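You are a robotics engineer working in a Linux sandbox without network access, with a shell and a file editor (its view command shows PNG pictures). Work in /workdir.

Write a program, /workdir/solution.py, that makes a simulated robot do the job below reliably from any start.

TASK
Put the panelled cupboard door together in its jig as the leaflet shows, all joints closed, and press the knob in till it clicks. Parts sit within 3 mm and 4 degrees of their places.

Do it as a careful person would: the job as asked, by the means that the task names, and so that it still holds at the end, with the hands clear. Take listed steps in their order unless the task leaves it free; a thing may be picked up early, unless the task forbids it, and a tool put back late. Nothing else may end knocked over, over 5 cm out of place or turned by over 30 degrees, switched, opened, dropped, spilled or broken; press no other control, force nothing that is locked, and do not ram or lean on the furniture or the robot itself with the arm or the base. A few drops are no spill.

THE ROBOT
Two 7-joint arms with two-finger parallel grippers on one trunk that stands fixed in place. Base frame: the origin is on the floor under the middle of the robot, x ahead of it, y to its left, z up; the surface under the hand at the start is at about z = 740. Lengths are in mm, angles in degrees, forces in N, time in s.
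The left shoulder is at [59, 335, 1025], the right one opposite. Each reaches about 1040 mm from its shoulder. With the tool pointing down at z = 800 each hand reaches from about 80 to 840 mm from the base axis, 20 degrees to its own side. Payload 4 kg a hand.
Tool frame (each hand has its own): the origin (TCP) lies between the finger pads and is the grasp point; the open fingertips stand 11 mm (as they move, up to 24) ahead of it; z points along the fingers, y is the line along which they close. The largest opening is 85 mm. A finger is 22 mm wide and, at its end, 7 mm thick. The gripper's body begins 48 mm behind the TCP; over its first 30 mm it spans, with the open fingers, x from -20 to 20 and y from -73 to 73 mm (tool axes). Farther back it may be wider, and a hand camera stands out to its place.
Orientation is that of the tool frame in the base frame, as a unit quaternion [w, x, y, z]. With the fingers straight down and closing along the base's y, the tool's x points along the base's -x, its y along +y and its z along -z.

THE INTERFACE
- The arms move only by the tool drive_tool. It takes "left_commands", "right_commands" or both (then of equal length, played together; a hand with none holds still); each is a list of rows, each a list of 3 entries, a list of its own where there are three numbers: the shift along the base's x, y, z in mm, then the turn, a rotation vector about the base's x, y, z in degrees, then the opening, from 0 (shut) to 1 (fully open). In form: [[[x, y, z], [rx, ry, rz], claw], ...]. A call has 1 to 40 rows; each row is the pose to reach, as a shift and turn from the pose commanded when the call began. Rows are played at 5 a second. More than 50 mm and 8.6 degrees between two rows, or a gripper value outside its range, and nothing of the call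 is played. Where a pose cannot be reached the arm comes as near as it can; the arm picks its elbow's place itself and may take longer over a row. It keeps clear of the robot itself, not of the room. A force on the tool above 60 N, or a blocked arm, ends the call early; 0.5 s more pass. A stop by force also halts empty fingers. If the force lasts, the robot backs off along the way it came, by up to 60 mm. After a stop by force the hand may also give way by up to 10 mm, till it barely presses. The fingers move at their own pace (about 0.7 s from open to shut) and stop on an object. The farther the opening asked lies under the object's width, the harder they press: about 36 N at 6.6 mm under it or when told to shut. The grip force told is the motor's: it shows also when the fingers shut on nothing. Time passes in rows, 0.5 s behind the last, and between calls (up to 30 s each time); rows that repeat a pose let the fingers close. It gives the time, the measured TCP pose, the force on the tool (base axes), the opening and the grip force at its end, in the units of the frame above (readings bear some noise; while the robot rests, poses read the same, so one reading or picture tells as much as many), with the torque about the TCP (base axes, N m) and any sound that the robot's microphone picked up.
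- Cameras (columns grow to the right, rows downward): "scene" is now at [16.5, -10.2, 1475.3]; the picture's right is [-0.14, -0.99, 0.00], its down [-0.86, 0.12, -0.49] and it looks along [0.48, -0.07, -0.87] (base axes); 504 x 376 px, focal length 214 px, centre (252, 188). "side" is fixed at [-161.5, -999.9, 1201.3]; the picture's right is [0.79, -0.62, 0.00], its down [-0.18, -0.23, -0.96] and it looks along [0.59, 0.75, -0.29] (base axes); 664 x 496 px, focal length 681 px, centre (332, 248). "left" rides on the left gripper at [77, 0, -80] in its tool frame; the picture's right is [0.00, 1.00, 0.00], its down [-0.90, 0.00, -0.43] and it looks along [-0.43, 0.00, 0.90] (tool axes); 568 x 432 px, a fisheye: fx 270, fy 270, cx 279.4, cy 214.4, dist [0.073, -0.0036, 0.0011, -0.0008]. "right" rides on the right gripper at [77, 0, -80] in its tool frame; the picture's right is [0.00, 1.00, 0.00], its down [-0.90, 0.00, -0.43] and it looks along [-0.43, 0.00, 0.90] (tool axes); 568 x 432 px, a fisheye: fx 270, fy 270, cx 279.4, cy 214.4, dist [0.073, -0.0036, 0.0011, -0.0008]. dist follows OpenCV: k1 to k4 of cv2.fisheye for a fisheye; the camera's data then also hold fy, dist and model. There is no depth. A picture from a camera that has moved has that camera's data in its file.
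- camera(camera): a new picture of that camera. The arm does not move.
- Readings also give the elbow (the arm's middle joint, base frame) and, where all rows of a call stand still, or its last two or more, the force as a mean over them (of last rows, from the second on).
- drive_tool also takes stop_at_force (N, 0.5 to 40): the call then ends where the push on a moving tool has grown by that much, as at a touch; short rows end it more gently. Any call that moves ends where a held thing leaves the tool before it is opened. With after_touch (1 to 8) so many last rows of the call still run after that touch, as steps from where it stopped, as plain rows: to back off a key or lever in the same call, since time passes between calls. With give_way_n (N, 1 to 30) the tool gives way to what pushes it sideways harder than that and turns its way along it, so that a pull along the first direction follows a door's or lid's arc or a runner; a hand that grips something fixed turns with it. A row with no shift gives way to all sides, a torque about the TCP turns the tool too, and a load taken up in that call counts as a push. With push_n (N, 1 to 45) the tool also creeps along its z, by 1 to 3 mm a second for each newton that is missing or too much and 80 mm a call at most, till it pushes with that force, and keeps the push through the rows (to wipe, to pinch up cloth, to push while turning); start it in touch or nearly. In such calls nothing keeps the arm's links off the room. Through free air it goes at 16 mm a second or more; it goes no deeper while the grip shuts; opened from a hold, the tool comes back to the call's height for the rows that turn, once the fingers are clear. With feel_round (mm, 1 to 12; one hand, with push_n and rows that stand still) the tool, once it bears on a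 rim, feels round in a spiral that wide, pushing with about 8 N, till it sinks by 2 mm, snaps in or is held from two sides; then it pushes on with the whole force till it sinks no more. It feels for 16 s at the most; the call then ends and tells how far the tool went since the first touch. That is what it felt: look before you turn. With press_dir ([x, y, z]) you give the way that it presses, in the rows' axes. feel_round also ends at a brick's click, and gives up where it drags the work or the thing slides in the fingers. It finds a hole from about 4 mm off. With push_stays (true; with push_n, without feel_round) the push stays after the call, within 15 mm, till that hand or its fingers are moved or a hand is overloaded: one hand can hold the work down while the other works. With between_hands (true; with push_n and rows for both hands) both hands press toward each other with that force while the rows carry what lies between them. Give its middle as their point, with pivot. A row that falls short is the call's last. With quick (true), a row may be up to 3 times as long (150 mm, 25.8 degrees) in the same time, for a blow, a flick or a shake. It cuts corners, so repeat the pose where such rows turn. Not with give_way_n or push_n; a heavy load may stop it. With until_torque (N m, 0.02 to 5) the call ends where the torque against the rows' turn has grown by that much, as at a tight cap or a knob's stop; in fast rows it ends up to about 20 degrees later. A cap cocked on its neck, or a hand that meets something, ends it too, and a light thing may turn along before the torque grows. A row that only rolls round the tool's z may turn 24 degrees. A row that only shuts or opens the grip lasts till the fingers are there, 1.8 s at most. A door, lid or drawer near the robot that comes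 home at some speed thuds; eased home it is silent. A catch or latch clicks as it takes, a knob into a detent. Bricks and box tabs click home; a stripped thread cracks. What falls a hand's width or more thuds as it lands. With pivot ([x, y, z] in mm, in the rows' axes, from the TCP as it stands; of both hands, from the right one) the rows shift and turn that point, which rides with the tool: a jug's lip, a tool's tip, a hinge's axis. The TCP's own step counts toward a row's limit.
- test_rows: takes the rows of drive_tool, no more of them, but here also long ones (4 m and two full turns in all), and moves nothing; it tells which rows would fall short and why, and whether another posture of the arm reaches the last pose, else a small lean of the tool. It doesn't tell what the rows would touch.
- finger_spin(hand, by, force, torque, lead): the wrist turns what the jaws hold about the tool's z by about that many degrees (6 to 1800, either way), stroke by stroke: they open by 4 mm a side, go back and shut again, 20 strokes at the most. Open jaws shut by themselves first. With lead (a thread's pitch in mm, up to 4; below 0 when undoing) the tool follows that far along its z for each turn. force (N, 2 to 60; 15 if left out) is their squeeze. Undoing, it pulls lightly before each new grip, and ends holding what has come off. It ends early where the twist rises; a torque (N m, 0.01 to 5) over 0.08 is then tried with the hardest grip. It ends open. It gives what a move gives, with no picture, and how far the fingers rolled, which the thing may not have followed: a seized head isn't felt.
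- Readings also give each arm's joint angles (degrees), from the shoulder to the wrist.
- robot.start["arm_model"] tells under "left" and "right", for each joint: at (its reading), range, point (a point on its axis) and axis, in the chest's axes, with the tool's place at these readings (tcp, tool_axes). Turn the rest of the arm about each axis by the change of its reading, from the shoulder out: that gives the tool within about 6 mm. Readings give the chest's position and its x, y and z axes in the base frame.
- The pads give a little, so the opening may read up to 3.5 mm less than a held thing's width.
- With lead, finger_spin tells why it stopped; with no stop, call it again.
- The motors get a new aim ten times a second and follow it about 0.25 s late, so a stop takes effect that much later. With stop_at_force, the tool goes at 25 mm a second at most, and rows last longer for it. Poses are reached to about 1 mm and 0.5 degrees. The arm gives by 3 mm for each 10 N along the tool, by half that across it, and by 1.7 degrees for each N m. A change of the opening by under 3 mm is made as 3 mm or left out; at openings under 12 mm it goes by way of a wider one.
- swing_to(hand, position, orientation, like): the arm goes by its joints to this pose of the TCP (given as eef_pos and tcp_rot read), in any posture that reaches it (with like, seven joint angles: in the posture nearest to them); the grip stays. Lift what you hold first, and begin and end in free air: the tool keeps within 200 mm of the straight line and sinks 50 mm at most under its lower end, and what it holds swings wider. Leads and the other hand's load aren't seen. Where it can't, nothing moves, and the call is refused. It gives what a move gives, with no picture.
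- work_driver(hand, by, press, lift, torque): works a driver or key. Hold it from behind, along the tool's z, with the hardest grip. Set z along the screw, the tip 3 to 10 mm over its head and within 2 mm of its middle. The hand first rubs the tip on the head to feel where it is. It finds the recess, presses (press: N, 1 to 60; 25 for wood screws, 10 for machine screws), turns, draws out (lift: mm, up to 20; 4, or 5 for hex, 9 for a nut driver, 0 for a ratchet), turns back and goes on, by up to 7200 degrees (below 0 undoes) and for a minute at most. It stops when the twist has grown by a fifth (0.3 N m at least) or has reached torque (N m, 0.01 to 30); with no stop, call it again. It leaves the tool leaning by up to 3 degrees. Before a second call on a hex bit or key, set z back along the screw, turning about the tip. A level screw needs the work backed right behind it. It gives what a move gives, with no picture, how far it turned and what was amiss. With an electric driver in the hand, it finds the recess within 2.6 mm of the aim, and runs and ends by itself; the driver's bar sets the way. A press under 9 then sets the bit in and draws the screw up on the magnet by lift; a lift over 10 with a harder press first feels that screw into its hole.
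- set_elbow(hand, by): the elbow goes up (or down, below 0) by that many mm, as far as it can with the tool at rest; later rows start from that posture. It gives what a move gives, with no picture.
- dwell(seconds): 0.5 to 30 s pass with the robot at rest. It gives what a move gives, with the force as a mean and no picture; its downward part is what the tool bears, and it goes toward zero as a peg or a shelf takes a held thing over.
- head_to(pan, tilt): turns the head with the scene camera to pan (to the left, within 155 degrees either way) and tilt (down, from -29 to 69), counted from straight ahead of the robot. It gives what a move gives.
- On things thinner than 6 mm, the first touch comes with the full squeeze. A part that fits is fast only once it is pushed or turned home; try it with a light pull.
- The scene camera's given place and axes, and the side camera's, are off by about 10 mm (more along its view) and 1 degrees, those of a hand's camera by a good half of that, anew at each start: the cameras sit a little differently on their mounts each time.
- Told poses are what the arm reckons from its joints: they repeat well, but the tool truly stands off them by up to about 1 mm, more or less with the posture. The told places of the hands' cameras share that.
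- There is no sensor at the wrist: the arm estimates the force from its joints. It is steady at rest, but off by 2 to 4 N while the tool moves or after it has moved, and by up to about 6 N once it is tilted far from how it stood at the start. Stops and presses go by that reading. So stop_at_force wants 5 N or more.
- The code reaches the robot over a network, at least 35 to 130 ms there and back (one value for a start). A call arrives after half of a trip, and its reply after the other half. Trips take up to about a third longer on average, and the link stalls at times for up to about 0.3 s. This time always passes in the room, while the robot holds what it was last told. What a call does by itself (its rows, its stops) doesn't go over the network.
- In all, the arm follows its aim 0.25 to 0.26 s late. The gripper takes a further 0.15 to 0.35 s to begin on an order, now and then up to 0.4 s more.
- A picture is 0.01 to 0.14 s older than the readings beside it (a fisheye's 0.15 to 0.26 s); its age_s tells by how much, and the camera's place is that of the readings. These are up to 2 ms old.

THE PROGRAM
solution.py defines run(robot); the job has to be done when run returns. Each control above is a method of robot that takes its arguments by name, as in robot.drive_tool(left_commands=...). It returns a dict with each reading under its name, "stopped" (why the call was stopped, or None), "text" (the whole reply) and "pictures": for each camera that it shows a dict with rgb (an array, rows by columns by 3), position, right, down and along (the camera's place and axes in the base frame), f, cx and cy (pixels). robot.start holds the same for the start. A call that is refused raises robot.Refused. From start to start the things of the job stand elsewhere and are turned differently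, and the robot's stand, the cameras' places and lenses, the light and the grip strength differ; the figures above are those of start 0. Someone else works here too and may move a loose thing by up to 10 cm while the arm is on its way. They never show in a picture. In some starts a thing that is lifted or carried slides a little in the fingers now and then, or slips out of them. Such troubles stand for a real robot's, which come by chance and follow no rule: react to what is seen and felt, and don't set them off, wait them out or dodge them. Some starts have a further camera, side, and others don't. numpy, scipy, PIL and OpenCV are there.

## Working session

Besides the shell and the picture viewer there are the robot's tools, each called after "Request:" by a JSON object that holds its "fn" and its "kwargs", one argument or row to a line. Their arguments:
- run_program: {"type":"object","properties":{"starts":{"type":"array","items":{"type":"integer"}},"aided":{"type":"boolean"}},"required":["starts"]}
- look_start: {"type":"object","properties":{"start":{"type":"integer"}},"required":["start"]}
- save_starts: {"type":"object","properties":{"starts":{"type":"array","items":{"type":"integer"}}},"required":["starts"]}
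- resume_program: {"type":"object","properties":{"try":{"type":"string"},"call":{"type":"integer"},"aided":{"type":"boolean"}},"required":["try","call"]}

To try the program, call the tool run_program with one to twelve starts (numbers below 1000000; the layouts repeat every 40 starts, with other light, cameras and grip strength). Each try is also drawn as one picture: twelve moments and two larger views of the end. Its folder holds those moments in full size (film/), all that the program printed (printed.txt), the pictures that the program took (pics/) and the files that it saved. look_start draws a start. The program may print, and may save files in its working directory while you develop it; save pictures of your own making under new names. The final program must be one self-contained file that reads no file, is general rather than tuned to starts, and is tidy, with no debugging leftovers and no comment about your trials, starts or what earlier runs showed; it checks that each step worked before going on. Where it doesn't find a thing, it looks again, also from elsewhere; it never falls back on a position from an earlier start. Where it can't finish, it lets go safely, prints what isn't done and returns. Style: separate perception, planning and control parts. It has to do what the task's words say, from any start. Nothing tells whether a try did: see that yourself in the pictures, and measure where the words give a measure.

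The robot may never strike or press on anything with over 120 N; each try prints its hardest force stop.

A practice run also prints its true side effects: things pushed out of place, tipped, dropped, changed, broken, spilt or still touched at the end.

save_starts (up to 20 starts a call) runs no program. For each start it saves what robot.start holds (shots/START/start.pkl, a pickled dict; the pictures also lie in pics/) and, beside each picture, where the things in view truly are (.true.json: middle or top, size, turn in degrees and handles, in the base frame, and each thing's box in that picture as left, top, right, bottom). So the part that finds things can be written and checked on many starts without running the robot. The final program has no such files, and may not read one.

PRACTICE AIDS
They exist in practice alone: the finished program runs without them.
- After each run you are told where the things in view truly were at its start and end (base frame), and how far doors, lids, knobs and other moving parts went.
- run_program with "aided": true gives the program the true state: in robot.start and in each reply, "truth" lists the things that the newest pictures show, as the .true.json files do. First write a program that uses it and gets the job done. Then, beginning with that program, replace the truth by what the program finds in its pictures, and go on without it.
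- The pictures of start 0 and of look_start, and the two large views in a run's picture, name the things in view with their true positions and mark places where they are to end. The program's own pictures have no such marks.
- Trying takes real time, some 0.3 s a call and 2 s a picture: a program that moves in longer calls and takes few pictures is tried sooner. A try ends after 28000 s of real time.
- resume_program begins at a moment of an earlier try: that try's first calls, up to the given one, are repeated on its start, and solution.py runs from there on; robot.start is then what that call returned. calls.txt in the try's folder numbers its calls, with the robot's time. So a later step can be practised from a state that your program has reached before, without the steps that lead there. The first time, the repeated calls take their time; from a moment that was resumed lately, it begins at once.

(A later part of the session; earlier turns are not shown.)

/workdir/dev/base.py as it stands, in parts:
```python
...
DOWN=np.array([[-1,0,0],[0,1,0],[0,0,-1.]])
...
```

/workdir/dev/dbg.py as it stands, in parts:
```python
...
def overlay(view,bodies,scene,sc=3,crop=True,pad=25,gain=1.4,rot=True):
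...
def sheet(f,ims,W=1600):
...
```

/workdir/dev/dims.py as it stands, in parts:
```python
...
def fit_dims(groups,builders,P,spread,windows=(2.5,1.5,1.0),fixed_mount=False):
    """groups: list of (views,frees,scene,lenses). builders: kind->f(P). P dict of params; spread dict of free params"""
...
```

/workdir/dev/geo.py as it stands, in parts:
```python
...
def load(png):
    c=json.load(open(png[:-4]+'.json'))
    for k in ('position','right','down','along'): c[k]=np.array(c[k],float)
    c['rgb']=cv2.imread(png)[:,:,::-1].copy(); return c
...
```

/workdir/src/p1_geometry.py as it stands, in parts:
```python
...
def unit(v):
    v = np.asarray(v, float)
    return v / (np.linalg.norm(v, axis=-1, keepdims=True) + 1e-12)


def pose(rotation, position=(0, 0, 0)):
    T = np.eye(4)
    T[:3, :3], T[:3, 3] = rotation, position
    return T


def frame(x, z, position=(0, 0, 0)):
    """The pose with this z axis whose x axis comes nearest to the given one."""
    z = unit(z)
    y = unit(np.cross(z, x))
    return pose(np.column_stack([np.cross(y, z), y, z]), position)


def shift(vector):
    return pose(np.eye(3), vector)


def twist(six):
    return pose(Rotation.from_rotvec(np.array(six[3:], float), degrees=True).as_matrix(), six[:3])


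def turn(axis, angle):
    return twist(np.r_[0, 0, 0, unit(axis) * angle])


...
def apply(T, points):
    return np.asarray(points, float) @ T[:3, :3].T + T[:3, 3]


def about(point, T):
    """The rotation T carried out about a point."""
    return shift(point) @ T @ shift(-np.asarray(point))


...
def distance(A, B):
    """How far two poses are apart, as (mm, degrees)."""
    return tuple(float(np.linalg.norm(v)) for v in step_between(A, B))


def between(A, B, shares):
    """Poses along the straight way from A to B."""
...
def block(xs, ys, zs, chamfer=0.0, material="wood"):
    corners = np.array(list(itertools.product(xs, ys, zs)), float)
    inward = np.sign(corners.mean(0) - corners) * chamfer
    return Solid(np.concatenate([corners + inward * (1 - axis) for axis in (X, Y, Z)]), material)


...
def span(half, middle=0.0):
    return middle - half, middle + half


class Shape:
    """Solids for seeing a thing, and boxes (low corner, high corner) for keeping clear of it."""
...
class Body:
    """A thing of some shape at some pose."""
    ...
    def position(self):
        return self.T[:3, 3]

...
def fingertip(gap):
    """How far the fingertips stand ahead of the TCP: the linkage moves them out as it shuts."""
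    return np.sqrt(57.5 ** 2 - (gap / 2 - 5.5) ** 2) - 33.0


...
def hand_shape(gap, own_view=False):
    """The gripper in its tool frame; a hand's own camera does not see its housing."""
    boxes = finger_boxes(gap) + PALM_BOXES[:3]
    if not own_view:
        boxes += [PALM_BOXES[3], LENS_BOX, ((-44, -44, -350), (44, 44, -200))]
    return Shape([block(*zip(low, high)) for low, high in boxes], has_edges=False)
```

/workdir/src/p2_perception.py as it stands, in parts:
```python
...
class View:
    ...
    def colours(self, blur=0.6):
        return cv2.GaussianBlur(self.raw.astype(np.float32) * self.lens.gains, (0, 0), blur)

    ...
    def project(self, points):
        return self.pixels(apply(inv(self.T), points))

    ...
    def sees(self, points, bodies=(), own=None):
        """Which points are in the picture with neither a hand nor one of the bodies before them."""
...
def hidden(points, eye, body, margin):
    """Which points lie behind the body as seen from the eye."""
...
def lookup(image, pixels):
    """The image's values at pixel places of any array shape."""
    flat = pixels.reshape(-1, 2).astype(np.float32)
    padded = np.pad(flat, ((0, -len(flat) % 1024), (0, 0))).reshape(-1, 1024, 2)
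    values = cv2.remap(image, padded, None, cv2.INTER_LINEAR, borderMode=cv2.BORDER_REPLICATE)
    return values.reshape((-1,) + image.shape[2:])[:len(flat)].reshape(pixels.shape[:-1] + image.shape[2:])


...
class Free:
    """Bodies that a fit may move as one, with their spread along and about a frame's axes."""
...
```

View /tmp/a.png

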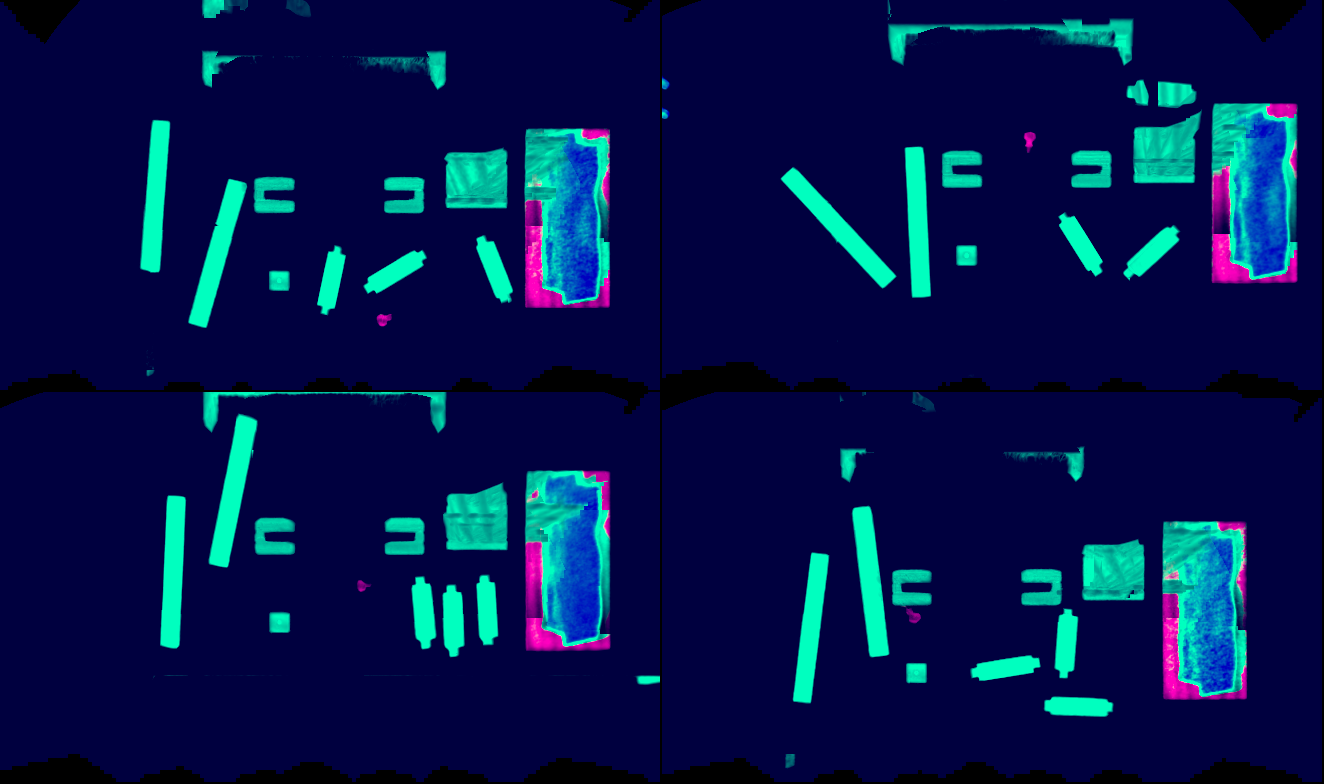

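```bash
cd /workdir; cat > /tmp/t.py <<'EOF'
exec(open('/workdir/dev/dbg.py').read())
D=pickle.load(open('/tmp/D.pkl','rb'))
import json
def truth(s):
    T={}
    for f in glob.glob(f'/workdir/shots/{s}/pics/*.true.json'):
        for t in json.load(open(f))['things']: T[(t['name'],tuple(t['centre']))]=t
    return list(T.values())
def profile(view,body,side,scene):
    half=body.shape.boxes[0,1]
    xs=np.linspace(-half[0]+8,half[0]-8,24); zs=np.arange(-9,9.1,1.0)
    P=apply(body.T,np.stack(np.broadcast_arrays(xs[:,None],side*(half[1]+0.1),zs[None]),-1))
    px=view.project(P); ok=view.sees(P.reshape(-1,3),scene,body).reshape(P.shape[:2]).all(1)
    if ok.sum()<6: return None
    t=unit(np.gradient(px[:,9],axis=0)); d=px[:,-1]-px[:,0]; h=np.abs(d[:,0]*t[:,1]-d[:,1]*t[:,0])
    ok&=h>6
    if ok.sum()<6: return None
    g=lookup(view.colours(0.4),px).mean(-1)[ok].mean(0)
    return h[ok].mean(),g/g[2:-2].mean()
import matplotlib
EOF
python -c "import matplotlib" ; sed -i '$d' /tmp/t.py; cat >> /tmp/t.py <<'EOF'
for s in (0,13,1,33):
    start,L,sv,cv,jig=D[s]; V=sv+cv
    for t in truth(s):
        if 'stile' in t['name'] or 'rail' in t['name']:
            k='stile' if 'stile' in t['name'] else 'rail'
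            b=Body(k,shift(t['centre'])@turn(Z,t['yaw']+(0 if k=='stile' else -90)))
            f=Free(b,[2,2,.3,.1,.1,1]); fit(V,[f],[jig,b])
            for side in (1,-1):
                P=[p for p in (profile(v,b,side,[jig,b]) for v in V) if p]
                P.sort(key=lambda p:-p[0])
                for h,g in P[:1]: print(s,t['name'][:12].ljust(12),round(f.match,2),'%2d'%side,len(P),'%4.1f'%h,' '.join('%3d'%(100*x) for x in g[1:-1]))
                if not P: print(s,t['name'][:12].ljust(12),round(f.match,2),side,'-')
EOF
python /tmp/t.py
```

```text
0 plain oak st 0.98 1 -
0 plain oak st 0.98 -1 10 10.4  85  83  87  91  95  98 101 101 101 101 101 103 105 107 109 110 114
0 drilled oak  0.98 1 -
0 drilled oak  0.98 -1 6 11.9  94  93  94  96  97  96  94  94  94  96  98 100 104 108 112 117 119
0 oak end rail 0.96  1 2  7.8 119 106 103 103 101  95  86  77  73  72  77  89 108 126 136 141 147
0 oak end rail 0.96 -1 2  7.3 112 100  91  87  87  89  92  94  97 100 103 105 107 108 112 121 137
0 oak end rail 0.92  1 3  8.7 107  99  95  93  92  90  89  89  90  90  91  95 105 115 124 137 159
0 oak end rail 0.92 -1 -
0 oak double g 0.93 1 -
0 oak double g 0.93 -1 6  9.3 130 115 112 111 109  97  81  70  64  63  71  83 107 125 139 146 160
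13 plain oak st 0.96  1 10 11.4 120 115 118 116 107  91  78  73  67  53  43  60 106 146 160 160 162
13 plain oak st 0.96 -1 -
13 drilled oak  0.98  1 11 11.3 113 105 105 101  89  71  58  56  58  59  71  98 135 160 166 160 160
13 drilled oak  0.98 -1 -
13 oak end rail 0.95  1 9 12.2 101  97  98 105 114 111 100  91  83  75  69  71  91 123 134 132 129
13 oak end rail 0.95 -1 -
13 oak end rail 0.96 1 -
13 oak end rail 0.96 -1 4 10.5  92  88  87  87  88  89  91  93  96 100 103 106 110 114 118 122 131
13 oak double g 0.9 1 -
13 oak double g 0.9 -1 3  9.8  90  87  89  95 101 104 104 103 102 101  98  93  93 101 108 111 120
1 plain oak st 0.98 1 -
1 plain oak st 0.98 -1 10 11.7  84  84  88  91  94  97  99 100  99  98  98 101 106 111 114 114 112
1 drilled oak  0.99 1 -
1 drilled oak  0.99 -1 13 11.1  88  85  89  94  98  99 100 101 101 102 104 105 104 104 104 104 108
1 oak end rail 0.93  1 8 12.5 102 101 103 113 126 121 112 100  85  70  59  57  82 119 125 121 119
1 oak end rail 0.93 -1 -
1 oak end rail 0.97 1 -
1 oak end rail 0.97 -1 1  8.7  88  80  79  81  82  83  86  91  96 101 107 114 119 123 125 126 133
1 oak double g 0.86  1 4  8.0 158 124 104  96  89  79  67  55  48  47  52  80 118 158 180 194 215
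1 oak double g 0.86 -1 -
33 plain oak st 0.99 1 -
33 plain oak st 0.99 -1 7 11.5  86  88  91  94  97  98  98  99  98  99  99 100 103 106 110 113 114
33 drilled oak  0.99  1 13 11.4 119 113 111 108 102  94  88  79  60  40  39  69 119 154 161 155 152
33 drilled oak  0.99 -1 -
33 oak end rail 0.91 1 -
33 oak end rail 0.91 -1 1  6.7 117 105  97  94  93  94  96  98  99 100 101 101 102 103 104 106 112
33 oak end rail 0.96 1 -
33 oak end rail 0.96 -1 2  9.2  89  86  86  86  86  86  88  91  95 100 104 109 114 118 121 123 129
33 oak double g 0.91 1 -
33 oak double g 0.91 -1 9 11.3 107 104 107 115 122 121 113 108 105  89  60  41  59 100 124 124 123Traceback (most recent call last):
  File "<string>", line 1, in <module>
    import matplotlib
ModuleNotFoundError: No module named 'matplotlib'
```

```bash
cd /workdir; cat > src/p3_planning.py <<'EOF'


# =============================================================================
# Planning
# =============================================================================

# ---- What an arm reaches -----------------------------------------------------

LEFT, RIGHT = 1, -1
SHOULDER = np.array([60.0, 335.0, 1025.0])
UPPER_ARM, FOREARM, WRIST_TO_TCP = 420.8, 314.4, 309.4
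REACH, EASY_REACH = 731.0, 715.0
SWIVELS = np.arange(-40.0, 81.0, 15.0)


def shoulder(side):
    return SHOULDER * (1, side, 1)


def wrists(poses):
    return poses[..., :3, 3] - WRIST_TO_TCP * poses[..., :3, 2]


def signed_angle(a, b, axis):
    return np.degrees(np.arctan2((np.cross(a, b) * axis).sum(-1), (a * b).sum(-1)))


def postures(side, poses, swivels=SWIVELS):
    """Joint angles for each pose and each outward swivel of the elbow, and how far each wrist is out."""
    mirror = np.array([1.0, side, 1.0])
    along, across = (poses[:, None, :3, 2] * mirror), -side * poses[:, None, :3, 1] * mirror
    wrist = (wrists(poses) * mirror - SHOULDER)[:, None]
    reach, line = np.linalg.norm(wrist, axis=-1, keepdims=True), unit(wrist)
    foot = (UPPER_ARM ** 2 - FOREARM ** 2 + reach ** 2) / (2 * reach)
    up, angles = unit(Z - line[..., 2:] * line), np.radians(swivels)[:, None]
    elbow = foot * line + np.sqrt(np.maximum(UPPER_ARM ** 2 - foot ** 2, 1)) * (
        np.cos(angles) * up + np.sin(angles) * np.cross(up, line))
    upper, fore = unit(elbow), unit(wrist - elbow)
    second, fourth, sixth = unit(np.cross(Z, upper)), unit(np.cross(upper, fore)), unit(np.cross(fore, along))
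    joints = [(Y, second, -Z), (Z, upper, second), (second, fourth, upper), (upper, fore, fourth),
              (fourth, sixth, fore), (fore, along, sixth), (sixth, across, along)]
    return np.stack([signed_angle(*joint) for joint in joints], -1), reach[:, 0, 0]


def excess(value, start, scale):
    return (np.maximum(value - start, 0) / scale) ** 2


def strains(side, poses):
    """How awkward each pose is with each swivel of the elbow; infinite where it is out of reach."""
    joints, reach = postures(side, poses)
    q = np.abs(joints)
    cost = (excess(reach, 690, 45)[:, None] + excess(q[..., 3], 125, 15) + excess(q[..., 4], 120, 45)
            + excess(q[..., 5], 95, 20) + 0.6 * excess(-q[..., 5], -22, 22) + 0.4 * excess(q[..., 6], 150, 25)
            + 0.5 * ((SWIVELS - 20) / 50) ** 2)
    wrist = wrists(poses)
    cost += (excess(-wrist[:, 0], -260, 90) * (side * wrist[:, 1] < 330) + excess(-side * wrist[:, 1], 0, 160))[:, None]
    barred = (reach > REACH)[:, None] | (q[..., 1] > 120) | (q[..., 3] > 141) | (q[..., 5] > 113)
    return np.where(barred, np.inf, cost), joints


def strain(side, poses):
    poses = np.asarray(poses)
    return strains(side, poses.reshape(-1, 4, 4))[0].min(1).reshape(poses.shape[:-2])


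def best_posture(side, T):
    cost, joints = strains(side, T[None])
    return joints[0, cost[0].argmin()]


def wrist_roll_after(side, poses, roll):
    """Where the last joint, now at this angle, would stand after these poses if it had no stop."""
    joints, _ = postures(side, poses, np.array([20.0]))
    start = roll + (joints[0, 0, 6] - roll + 180) % 360 - 180
    rolls = np.unwrap(joints[:, 0, 6], period=360)
    return start + rolls[-1] - rolls[0]


# ---- What a hand would meet --------------------------------------------------

class Boxes:
    """The boxes of some bodies, as arrays."""

    def __init__(self, bodies):
        bodies = list(bodies)
        corners = [body.shape.boxes for body in bodies]
        self.centres = np.concatenate([apply(body.T, c.mean(1)) for body, c in zip(bodies, corners)])
        self.axes = np.concatenate([np.tile(body.T[:3, :3], (len(c), 1, 1)) for body, c in zip(bodies, corners)])
        self.halves = np.concatenate([(c[:, 1] - c[:, 0]) / 2 for c in corners])


def clearance(poses, carried, fixed, cap=25.0):
    """For each pose, the least gap (up to the cap) between the boxes it carries and the fixed ones."""
    poses = np.asarray(poses).reshape(-1, 4, 4)
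    centres = np.einsum("pij,mj->pmi", poses[:, :3, :3], carried.centres) + poses[:, None, :3, 3]
    offsets = np.einsum("pmfi,fij->pmfj", centres[:, :, None] - fixed.centres, fixed.axes)
    rough = np.linalg.norm(np.maximum(np.abs(offsets) - fixed.halves, 0), axis=-1)
    p, m, f = np.nonzero(rough < cap + np.linalg.norm(carried.halves, axis=1)[:, None])
    own = (fixed.axes[f].transpose(0, 2, 1) @ poses[p, :3, :3] @ carried.axes[m]).transpose(0, 2, 1)
    other = np.broadcast_to(np.eye(3), own.shape)
    crossed = np.cross(own[:, :, None], other[:, None]).reshape(-1, 9, 3)
    axes = unit(np.concatenate([own, other, crossed], 1))
    gaps = (np.abs(np.einsum("nai,ni->na", axes, offsets[p, m, f]))
            - np.einsum("nai,ni->na", np.abs(axes), fixed.halves[f])
            - np.einsum("nak,nk->na", np.abs(axes @ own.transpose(0, 2, 1)), carried.halves[m]))
    gaps[np.linalg.norm(axes, axis=-1) < 0.9] = -np.inf
    least = np.full(len(poses), cap)
    np.minimum.at(least, p, gaps.max(1))
    return least


@lru_cache(maxsize=None)
def hand_boxes(gap):
    return Boxes([Body("hand", np.eye(4), hand_shape(round(gap)))])


def part_boxes(part, T=np.eye(4)):
    return Boxes([part.at(T)])


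def sweep(T, way, step=12.0):
    """The poses on a straight move from T by this vector, ends included."""
    count = int(np.linalg.norm(way) / step) + 2
    return between(T, shift(way) @ T, np.linspace(0, 1, count))


# ---- Ways through free air ---------------------------------------------------

def home(side):
    return shift((330, 470 * side, 1080)) @ turn(Z, 80 * side) @ DOWN


def within_reach(side, poses, limit):
    """The poses, drawn in toward the shoulder on the level where they would be too far."""
    arm = wrists(poses) - shoulder(side)
    level = np.linalg.norm(arm[:, :2], axis=1)
    allowed = np.sqrt(np.maximum(limit ** 2 - arm[:, 2] ** 2, 100 ** 2))
    poses = poses.copy()
    poses[:, :2, 3] -= arm[:, :2] * np.maximum(1 - allowed / level, 0)[:, None]
    return poses


def leg(A, B, turns=0, via=None):
    """Close poses from A to B, with so many whole turns about the tool added, perhaps by way of a place."""
    corners = np.array([A[:3, 3]] + ([] if via is None else [via]) + [B[:3, 3]])
    lengths = np.r_[0, np.cumsum(np.linalg.norm(np.diff(corners, axis=0), axis=1) + 1e-6)]
    axis = np.cross(A[:3, 2], B[:3, 2])
    swing = unit(axis) * signed_angle(A[:3, 2], B[:3, 2], unit(axis))
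    roll = signed_angle(twist(np.r_[0, 0, 0, swing])[:3, :3] @ A[:3, 0], B[:3, 0], B[:3, 2]) + 360 * turns
    count = int(max(lengths[-1] / 12, (np.linalg.norm(swing) + abs(roll)) / 3.5)) + 2
    shares = np.linspace(0, 1, count)[:, None]
    poses = np.tile(np.eye(4), (count, 1, 1))
    poses[:, :3, :3] = (Rotation.from_rotvec(shares * swing, degrees=True).as_matrix() @ A[:3, :3]
                        @ Rotation.from_rotvec(shares * Z * roll, degrees=True).as_matrix())
    poses[:, :3, 3] = np.column_stack([np.interp(shares[:, 0] * lengths[-1], lengths, c) for c in corners.T])
    return poses


def routes(side, start, goal, roll, carried, fixed):
    """Clear ways from start to goal, the plainest first; each is a list of legs."""
    ends = np.array([start, goal])
    limit = max(EASY_REACH, np.linalg.norm(wrists(ends) - shoulder(side), axis=1).max())
    room = clearance(ends, carried, fixed)
    end_roll = wrist_roll_after(side, leg(start, goal), roll)
    windings = sorted((0, 1, -1), key=lambda k: abs(end_roll + 360 * k * side) + 25 * abs(k))[:2]
    top = ends[:, 2, 3].max()
    shapes = [(None, 0, None)] + [(top + rise, back, via) for via in (None, home(side)[:3, 3], (400, 200 * side, 0))
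                                  for back in (0, 70) for rise in (0, 45, 100, 160, 230)]
    for turns in windings:
        found = 0
        for height, back, via in shapes:
            backed = [T @ shift((0, 0, -back)) for T in ends]
            raised = [T if height is None else shift(Z * max(height - T[2, 3], 0)) @ T for T in backed]
            over = leg(*raised, turns, None if via is None else np.r_[via[:2], height])
            legs = [leg(start, backed[0]), leg(backed[0], raised[0]), over, leg(raised[1], backed[1]), leg(backed[1], goal)]
            legs = [within_reach(side, one, limit) for one in legs if one is over or distance(one[0], one[-1])[0] > 1]
            poses = np.concatenate(legs)
            away = np.linalg.norm(poses[:, None, :3, 3] - ends[:, :3, 3], axis=-1)
            needed = np.minimum((room - 1.5 + 0.1 * np.maximum(away - 30, 0)).min(1), 16)
            if np.isfinite(strain(side, poses[::3])).all() and (clearance(poses, carried, fixed) > needed).all():
                yield legs
                found += 1
                if found == 3:
                    break


# ---- Where to look from ------------------------------------------------------

def sphere_points(count):
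    k = np.arange(count) + 0.5
    z, angle = 1 - 2 * k / count, k * np.pi * (3 - np.sqrt(5))
    return np.column_stack([np.sqrt(1 - z * z) * np.cos(angle), np.sqrt(1 - z * z) * np.sin(angle), z])


SIGHT_LINES = sphere_points(400)
AIM = inv(CAMERA @ turn(X, 9))


def bearing(azimuth, elevation):
    """The direction toward an eye; at azimuth 0 it is on the robot's side, at 90 on the left."""
    a, e = np.radians([azimuth, elevation])
    return np.array([-np.cos(a) * np.cos(e), np.sin(a) * np.cos(e), np.sin(e)])


def viewpoints(side, now, points, toward, away, bodies, fixed, cone=40):
    """Tool poses whose camera sees the points from about this direction and distance, with their costs."""
    points = np.atleast_2d(points)
    focus = points.mean(0)
    lines = np.concatenate([[unit(toward)], SIGHT_LINES])
    angles = np.degrees(np.arccos(np.clip(lines @ unit(toward), -1, 1)))
    rolls = np.array([turn(Z, angle) for angle in range(0, 360, 20)])
    poses, costs = [], []
    for line, angle in zip(lines[angles < cone], angles[angles < cone]):
        blocked = np.any([hidden(points, focus + line * away, body, 0.0) for body in bodies], 0).mean()
        for stretch in (1.0, 1.35):
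            poses.append(frame(X + 0.01 * Y, -line, focus + line * away * stretch) @ rolls @ AIM)
            costs += [(angle / 22) ** 2 + 7 * blocked + 3 * (stretch - 1)] * len(rolls)
    poses = np.concatenate(poses)
    swing = Rotation.from_matrix(poses[:, :3, :3] @ now[:3, :3].T).magnitude()
    costs = np.array(costs) + 0.7 * strain(side, poses) + 0.25 * swing
    order = np.argsort(costs)[:np.isfinite(costs).sum()]
    found = []
    for first in range(0, len(order), 120):
        batch = order[first:first + 120]
        for k in batch[clearance(poses[batch], hand_boxes(FULL_GAP), fixed) > 18]:
            if all(distance(poses[k], T)[1] > 25 for _, T in found):
                found.append((costs[k], poses[k]))
        if len(found) >= 5:
            break
    return found[:5]


# ---- Grips -------------------------------------------------------------------

class Grip:
    """A place of the tool in a part's frame, the width it shuts on, and how little it is liked."""

    def __init__(self, T, width, cost):
        self.T, self.width, self.cost = T, width, cost


HALF_TURNS = [np.eye(4), turn(X, 180), turn(Y, 180), turn(Z, 180)]
KNOB_ROLLS = [turn(X, angle) for angle in range(0, 360, 20)]
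SYMMETRIES = {"plain stile": HALF_TURNS[::2], "drilled stile": HALF_TURNS[:1], "end rail": HALF_TURNS[::2],
              "middle rail": HALF_TURNS, "panel": HALF_TURNS, "knob": KNOB_ROLLS}


def pinch(tip, approach, closing, tilt, width):
    """The tool with its fingertips at a point, tilted from the approach about the line they close along."""
    along = turn(closing, tilt)[:3, :3] @ approach
    return frame(np.cross(closing, along), along, np.asarray(tip) - fingertip(width) * along)


def bar_grips(places, tilts, liked_tilt):
    """Grips across a bar's width from a face, and across its thickness from an edge."""
    for (place, cost), tilt in itertools.product(places, tilts):
        corner, slope = 11 * abs(np.sin(np.radians(tilt))), np.tan(np.radians(tilt))
        cost += 0.5 * ((abs(tilt) - liked_tilt) / 45) ** 2 + excess(abs(tilt), 45, 15)
        depth = THICKNESS / 2 - 2.5 - corner
        yield pinch((place - slope * depth, 0, -depth), -Z, Y, tilt, WIDTH), WIDTH, cost
        depth = WIDTH / 2 - 4 - corner
        yield pinch((place - slope * depth, -depth, 0), -Y, -Z, tilt, THICKNESS), THICKNESS, cost


def panel_grips():
    for place, tilt in itertools.product((0, -12, 12), range(-48, 49, 12)):
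        yield (pinch((place, PANEL_HEIGHT / 2 - 42, 0), -Y, Z, tilt, PANEL_FIELD), PANEL_FIELD,
               0.5 * (tilt / 45) ** 2 + abs(place) / 60)


def knob_grips():
    for angle in range(0, 181, 15):
        along = turn(Y, angle)[:3, 0]
        yield pinch(8 * along, X, Y, angle, 2 * HEAD_RADIUS), 2 * HEAD_RADIUS, 0.5 * ((angle - 40) / 60) ** 2


@lru_cache(maxsize=None)
def grips_of(kind):
    if kind == "knob":
        basic, copies = knob_grips(), KNOB_ROLLS[:1]
    elif kind == "panel":
        basic, copies = panel_grips(), HALF_TURNS
    elif kind.endswith("stile"):
        places = [(0, 0.0), (-30, 0.4), (30, 0.4), (-72, 1.0), (72, 1.0)]
        basic, copies = bar_grips(places, (0, -20, 20, -40, 40), 0), HALF_TURNS[:2]
    else:
        places = [(12, 0.0), (-12, 0.0), (32, 0.4), (-32, 0.4)]
        basic, copies = bar_grips(places, (0, -15, 15, -30, 30, -45, 45, -55, 55), 45), HALF_TURNS[:2]
    return [Grip(copy @ T @ flip, width, cost) for T, width, cost in basic
            for copy in copies for flip in (HALF_TURNS[0], HALF_TURNS[3])]


# ---- The door ----------------------------------------------------------------

class Slot:
    """A place in the door: the part's pose in the jig, its way in, and what guides it there."""

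    def __init__(self, name, kind, T, way, travel, mates):
        self.name, self.kind, self.T, self.way, self.travel, self.mates = name, kind, T, way, travel, mates


def door_slots():
    shoulders = PLATE + WIDTH
    top = frame(Y, -X, Z * (shoulders + RAIL_LENGTH + WIDTH / 2))
    rails = ("right rail", "middle rail", "left rail")
    slots = [Slot("bottom stile", "plain stile", frame(-Y, -X, Z * (PLATE + WIDTH / 2)), -Z, CHEEK, ())]
    for name, place in zip(rails, (-1, 0, 1)):
        T = frame(-Z if place > 0 else Z, -X, (0, place * RAIL_PITCH, shoulders + RAIL_LENGTH / 2))
        slots.append(Slot(name, "end rail" if place else "middle rail", T, -Z, TENON_LENGTH, ("bottom stile",)))
    for name, place, mates in (("right panel", -1, rails[:2]), ("left panel", 1, rails[1:])):
        T = frame(-Y, -X, (0, place * RAIL_PITCH / 2, shoulders - GROOVE_DEPTH + PANEL_HEIGHT / 2))
        slots.append(Slot(name, "panel", T, -Z, GROOVE_DEPTH + RAIL_LENGTH + TENON_LENGTH, mates))
    slots.append(Slot("top stile", "drilled stile", top, -Z, TENON_LENGTH, rails))
    slots.append(Slot("knob", "knob", shift(apply(top, HOLE_PLACE) - COLLAR * X), X, PIN_TIP - COLLAR, ("top stile",)))
    return {slot.name: slot for slot in slots}


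SLOTS = door_slots()
STAGES = [["bottom stile"], ["right rail", "middle rail", "left rail"], ["right panel", "left panel"],
          ["top stile"], ["knob"]]
HOVER = 5.0


def seat(slot, jig, door):
    """Where a part belongs, given where the parts that take it truly stand."""
    if slot.kind == "knob":
        return door["top stile"].T @ inv(SLOTS["top stile"].T) @ slot.T
    T = jig.T @ slot.T
    if not slot.mates:
        return T
    if len(slot.mates) == 1:
        mate = SLOTS[slot.mates[0]]
        strayed = door[mate.name].T @ inv(jig.T @ mate.T)
        return pose(T[:3, :3], np.r_[apply(strayed, T[:3, 3])[:2], T[2, 3]])
    mouth = np.array([RAIL_LENGTH / 2 + 8, 0, 0])
    truly = np.array([apply(door[name].T, mouth * np.sign(door[name].T[2, 0])) for name in slot.mates])
    line = truly[-1] - truly[0]
    yaw = signed_angle(jig.T[:3, 1], unit(line * (1, 1, 0)), Z)
    return pose(turn(Z, yaw)[:3, :3] @ T[:3, :3], np.r_[truly.mean(0)[:2], T[2, 3]])


# ---- Taking, passing and placing ---------------------------------------------

LIFT, RETREAT = 45.0, 55.0


class Pick:
    """A way to take a part: the hand, its grip and opening, and how the part stands when gripped."""

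    def __init__(self, side, grip, stance, opening, cost):
        self.side, self.grip, self.stance, self.opening, self.cost = side, grip, stance, opening, cost

    def tool(self, part):
        return part.T @ self.stance @ self.grip.T

    def lift(self, part):
        """Straight up; a standing panel is drawn out along its own height."""
        up = (part.T @ self.stance)[:3, 1]
        return LIFT * (up * np.sign(up[2]) if part.kind == "panel" and abs(up[2]) > 0.9 else Z)


def stances(part):
    """Other poses, with their costs, that come to the same or that the part takes up freely."""
    if part.kind == "knob":
        level = turn(X, signed_angle(part.T[:3, 2], Z - part.T[2, 0] * part.T[:3, 0], part.T[:3, 0]))
        return [(level @ roll, 0.0) for roll in KNOB_ROLLS]
    if part.kind == "panel" and abs(part.T[2, 1]) > 0.9:
        foot = -Y * np.sign(part.T[2, 1]) * PANEL_HEIGHT / 2
        return [(about(foot, turn(X, lean)), 0.3 * abs(lean)) for lean in (0, -2, 2, -4, 4)]
    return [(np.eye(4), 0.0)]


def picks(part, sides, fixed):
    """All ways to take a part from where it is."""
    options = [Pick(None, grip, stance, 0, cost + grip.cost) for grip in grips_of(part.kind) for stance, cost in stances(part)]
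    options = [o for o in options if o.tool(part)[2, 2] < -0.25]
    if not options:
        return []
    tools = np.array([o.tool(part) for o in options])
    lifted = np.array([shift(o.lift(part)) for o in options]) @ tools
    efforts = {side: np.maximum(strain(side, tools), strain(side, within_reach(side, lifted, REACH - 1))) for side in sides}
    found = []
    for k, option in enumerate(options):
        able = [side for side in sides if np.isfinite(efforts[side][k])]
        if not able or clearance(tools[k], hand_boxes(option.grip.width), fixed)[0] < 1.2:
            continue
        for spare, cost in ((16, 0.0), (9, 0.8)):
            opening = option.grip.width + spare
            room = clearance(sweep(shift(Z * 1.5) @ tools[k], option.lift(part), 23), hand_boxes(opening), fixed).min()
            if room > 1.5:
                cost += option.cost + excess(-room, -4, 4)
                found += [Pick(side, option.grip, option.stance, opening, cost + efforts[side][k]) for side in able]
                break
    return sorted(found, key=lambda pick: pick.cost)


def release_gap(grip):
    return grip.width + 10


def placing_cost(side, grip, goal, way, travel, fixed):
    """How awkward it is to bring a gripped part to a goal along a way, and to let go there."""
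    tool = goal @ grip.T
    if tool[2, 2] > 0.05:
        return np.inf
    coming, leaving = sweep(tool, -way * (travel + HOVER + 6), 25), sweep(tool, -tool[:3, 2] * RETREAT, 28)
    cost = strain(side, np.concatenate([coming, leaving])).max()
    if not np.isfinite(cost):
        return np.inf
    room = min(clearance(coming, hand_boxes(grip.width), fixed).min(),
               clearance(leaving, hand_boxes(release_gap(grip)), fixed).min())
    return cost + excess(-room, -4, 4) + 0.5 * (tool[2, 0] > 0.3) if room > 1.2 else np.inf


def placings(side, grips, slot, goal, fixed):
    """For each grip that allows it, the least cost of seating the part and the symmetry to use."""
    found = {}
    for grip in grips:
        options = [(placing_cost(side, grip, goal @ symmetry, slot.way, slot.travel, fixed), k)
                   for k, symmetry in enumerate(SYMMETRIES[slot.kind])]
        cost, k = min(options)
        if np.isfinite(cost):
            found[grip] = cost, SYMMETRIES[slot.kind][k]
    return found


class Plan:
    """How a part gets into its slot; with a meeting pose it changes hands there."""

    def __init__(self, part, slot, pick, grip, symmetry, cost, meeting=None):
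        self.part, self.slot, self.pick, self.grip = part, slot, pick, grip
        self.symmetry, self.cost, self.meeting = symmetry, cost, meeting


def direct_plans(part, slot, goal, options, fixed):
    plans = []
    for side in (LEFT, RIGHT):
        mine = [pick for pick in options if pick.side == side]
        ends = placings(side, {pick.grip for pick in mine}, slot, goal, fixed)
        plans += [Plan(part, slot, pick, pick.grip, ends[pick.grip][1], pick.cost + ends[pick.grip][0])
                  for pick in mine if pick.grip in ends]
    return sorted(plans, key=lambda plan: plan.cost)


MEETINGS = np.array([shift((x, y, z)) @ turn(Z, yaw) @ turn(X, roll)
                     for x, y, z in ((470, 0, 960), (400, 0, 1000), (450, 110, 1000), (450, -110, 1000))
                     for yaw in range(0, 360, 30) for roll in range(0, 360, 15)])


def hands_apart(first, second):
    """Whether one hand can come to its grip, and the other leave its own, with both on the part."""
    for mover, stayer in ((first, second), (second, first)):
        still = Boxes([Body("hand", stayer.T, hand_shape(round(stayer.width)))])
        if clearance(sweep(mover.T, -mover.T[:3, 2] * RETREAT, 28), hand_boxes(mover.width + 22), still).min() < 8:
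            return False
    return True


def handover_plans(part, slot, goal, options, fixed, most=4):
    """Plans in which the other hand takes the part over in the air."""
    upright = [grip for grip in grips_of(part.kind) if grip.width < WIDTH]
    ends = {side: placings(side, upright, slot, goal, fixed) for side in (LEFT, RIGHT)}
    pairs = [(pick.cost + 2 * grip.cost + cost, pick, grip, symmetry)
             for pick in options[:60] for grip, (cost, symmetry) in ends[-pick.side].items()]
    plans = []
    for cost, pick, grip, symmetry in sorted(pairs, key=lambda pair: pair[0]):
        if len(plans) >= 3 * most:
            break
        if not hands_apart(pick.grip, grip):
            continue
        giver, taker = MEETINGS @ pick.grip.T, MEETINGS @ grip.T
        spread = pick.side * (wrists(giver) - wrists(taker))[:, 1]
        swing = Rotation.from_matrix(giver[:, :3, :3] @ pick.tool(part)[:3, :3].T).magnitude()
        costs = (strain(pick.side, giver) + strain(-pick.side, taker) + excess(-spread, -380, 120) + 0.3 * swing
                 + excess(giver[:, 2, 2], -0.55, 0.3) + excess(taker[:, 2, 2], -0.55, 0.3))
        for k in np.argsort(costs)[:12]:
            if np.isfinite(costs[k]) and min(
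                    clearance([giver[k], taker[k]], hand_boxes(FULL_GAP), fixed).min(),
                    clearance(MEETINGS[k], part_boxes(part), fixed)[0]) > 22:
                plans.append(Plan(part, slot, pick, grip, symmetry, cost + costs[k] + 1, MEETINGS[k]))
                break
    return sorted(plans, key=lambda plan: plan.cost)[:most]


def plans_for(part, slot, goal, sides, fixed):
    """Ways to get a part into its slot, the best first."""
    options = picks(part, sides, fixed)
    plans = direct_plans(part, slot, goal, options, fixed)
    if not plans and part.kind.endswith("stile"):
        plans = handover_plans(part, slot, goal, options, fixed)
    return plans
EOF
```

```text
(no output)
```

```bash
cd /workdir; cat > /tmp/t.py <<'EOF'
exec(open('/workdir/dev/dbg.py').read())
D=pickle.load(open('/tmp/D.pkl','rb'))
ims=[]
for s in (13,0):
    start,L,sv,cv,jig=D[s]
    Q=dict(x0=225,x1=425,y0=-210,y1=270,z0=62,z1=80)
    sh=Body('shelf',jig.T.copy(),Shape([block((Q['x0'],Q['x1']),(Q['y0'],Q['y1']),(Q['z0'],Q['z1'])),block((235,400),(-205,-187),(0,62)),block((235,400),(247,265),(0,62))],None,8))
    for v in ((sv[2],cv[4]) if s==13 else (sv[6],)):
        ims.append(overlay(v,[sh],[sh],2,pad=30,gain=1.7))
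sheet('/tmp/a.png',ims,1500)
EOF
python /tmp/t.py
```

```text
(no output)
```

View /tmp/a.png

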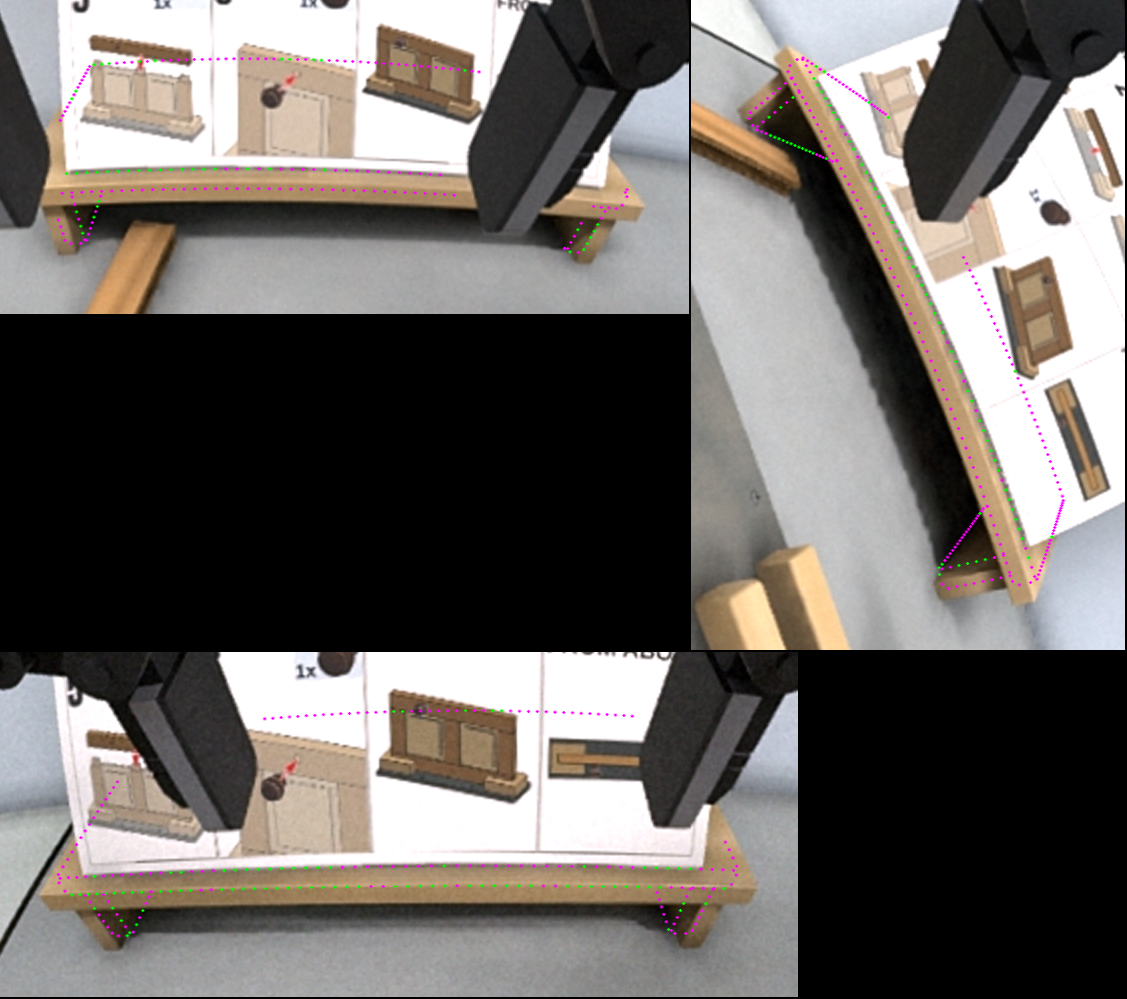

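```bash
cd /workdir; cat > /tmp/t.py <<'EOF'
exec(open('/workdir/dev/dims.py').read())
D=pickle.load(open('/tmp/D.pkl','rb'))
def shb(Q): return Shape([block((Q['x0'],420),span(Q['w']),(Q['z0'],Q['z1']))]+[block((Q['lx'],400),sorted((s*Q['l0'],s*Q['l1'])),(0,Q['z0'])) for s in (-1,1)],None,8)
Q=dict(x0=212,w=250,z0=62,z1=80,lx=222,l0=222,l1=240)
G=[]
for s in D:
    start,L,sv,cv,jig=D[s]
    sh=Body('shelf',shift(np.r_[jig.position[:2]+(0,30),740]),shb(Q))
    f=Free(sh,[0.1,3,.1,.05,.05,.5])
    G.append((sv+cv,[Free(jig,[.3,.3,.3,.05,.05,.1]),f],[jig,sh],[]))
for it in range(2):
    fit_dims(G,{'shelf':shb},Q,{k:8 for k in Q},windows=(5,3,2) if it==0 else (2,1.5))
    print([(g[2][1].position-g[2][0].position,round(g[1][1].match,2)) for g in G])
EOF
python /tmp/t.py | sed 's/np.float64//g'
```

```text
{'x0': ((210.57), (0.11)), 'w': ((250.32), (0.09)), 'z0': ((61.77), (0.1)), 'z1': ((78.16), (0.09)), 'lx': ((220.98), (0.12)), 'l0': ((221.46), (0.08)), 'l1': ((238.78), (0.09))}
[(array([ 0.01, 29.75, -1.25]), (0.76)), (array([ 0.04, 29.83, -1.42]), (0.77)), (array([ 0.02, 30.  , -1.22]), (0.74)), (array([ 0.23, 29.92, -1.94]), (0.78)), (array([-0.01, 29.73, -1.16]), (0.75)), (array([-0.2 , 29.78, -1.29]), (0.74))]
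{'x0': ((210.6), (0.12)), 'w': ((250.33), (0.09)), 'z0': ((61.77), (0.1)), 'z1': ((78.15), (0.1)), 'lx': ((220.97), (0.13)), 'l0': ((221.49), (0.08)), 'l1': ((238.78), (0.09))}
[(array([-0.  , 29.77, -1.26]), (0.76)), (array([ 0.03, 29.86, -1.44]), (0.77)), (array([ 0.02, 30.01, -1.23]), (0.74)), (array([ 0.24, 29.87, -1.93]), (0.78)), (array([-0.01, 29.74, -1.18]), (0.76)), (array([-0.21, 29.8 , -1.27]), (0.74))]
```

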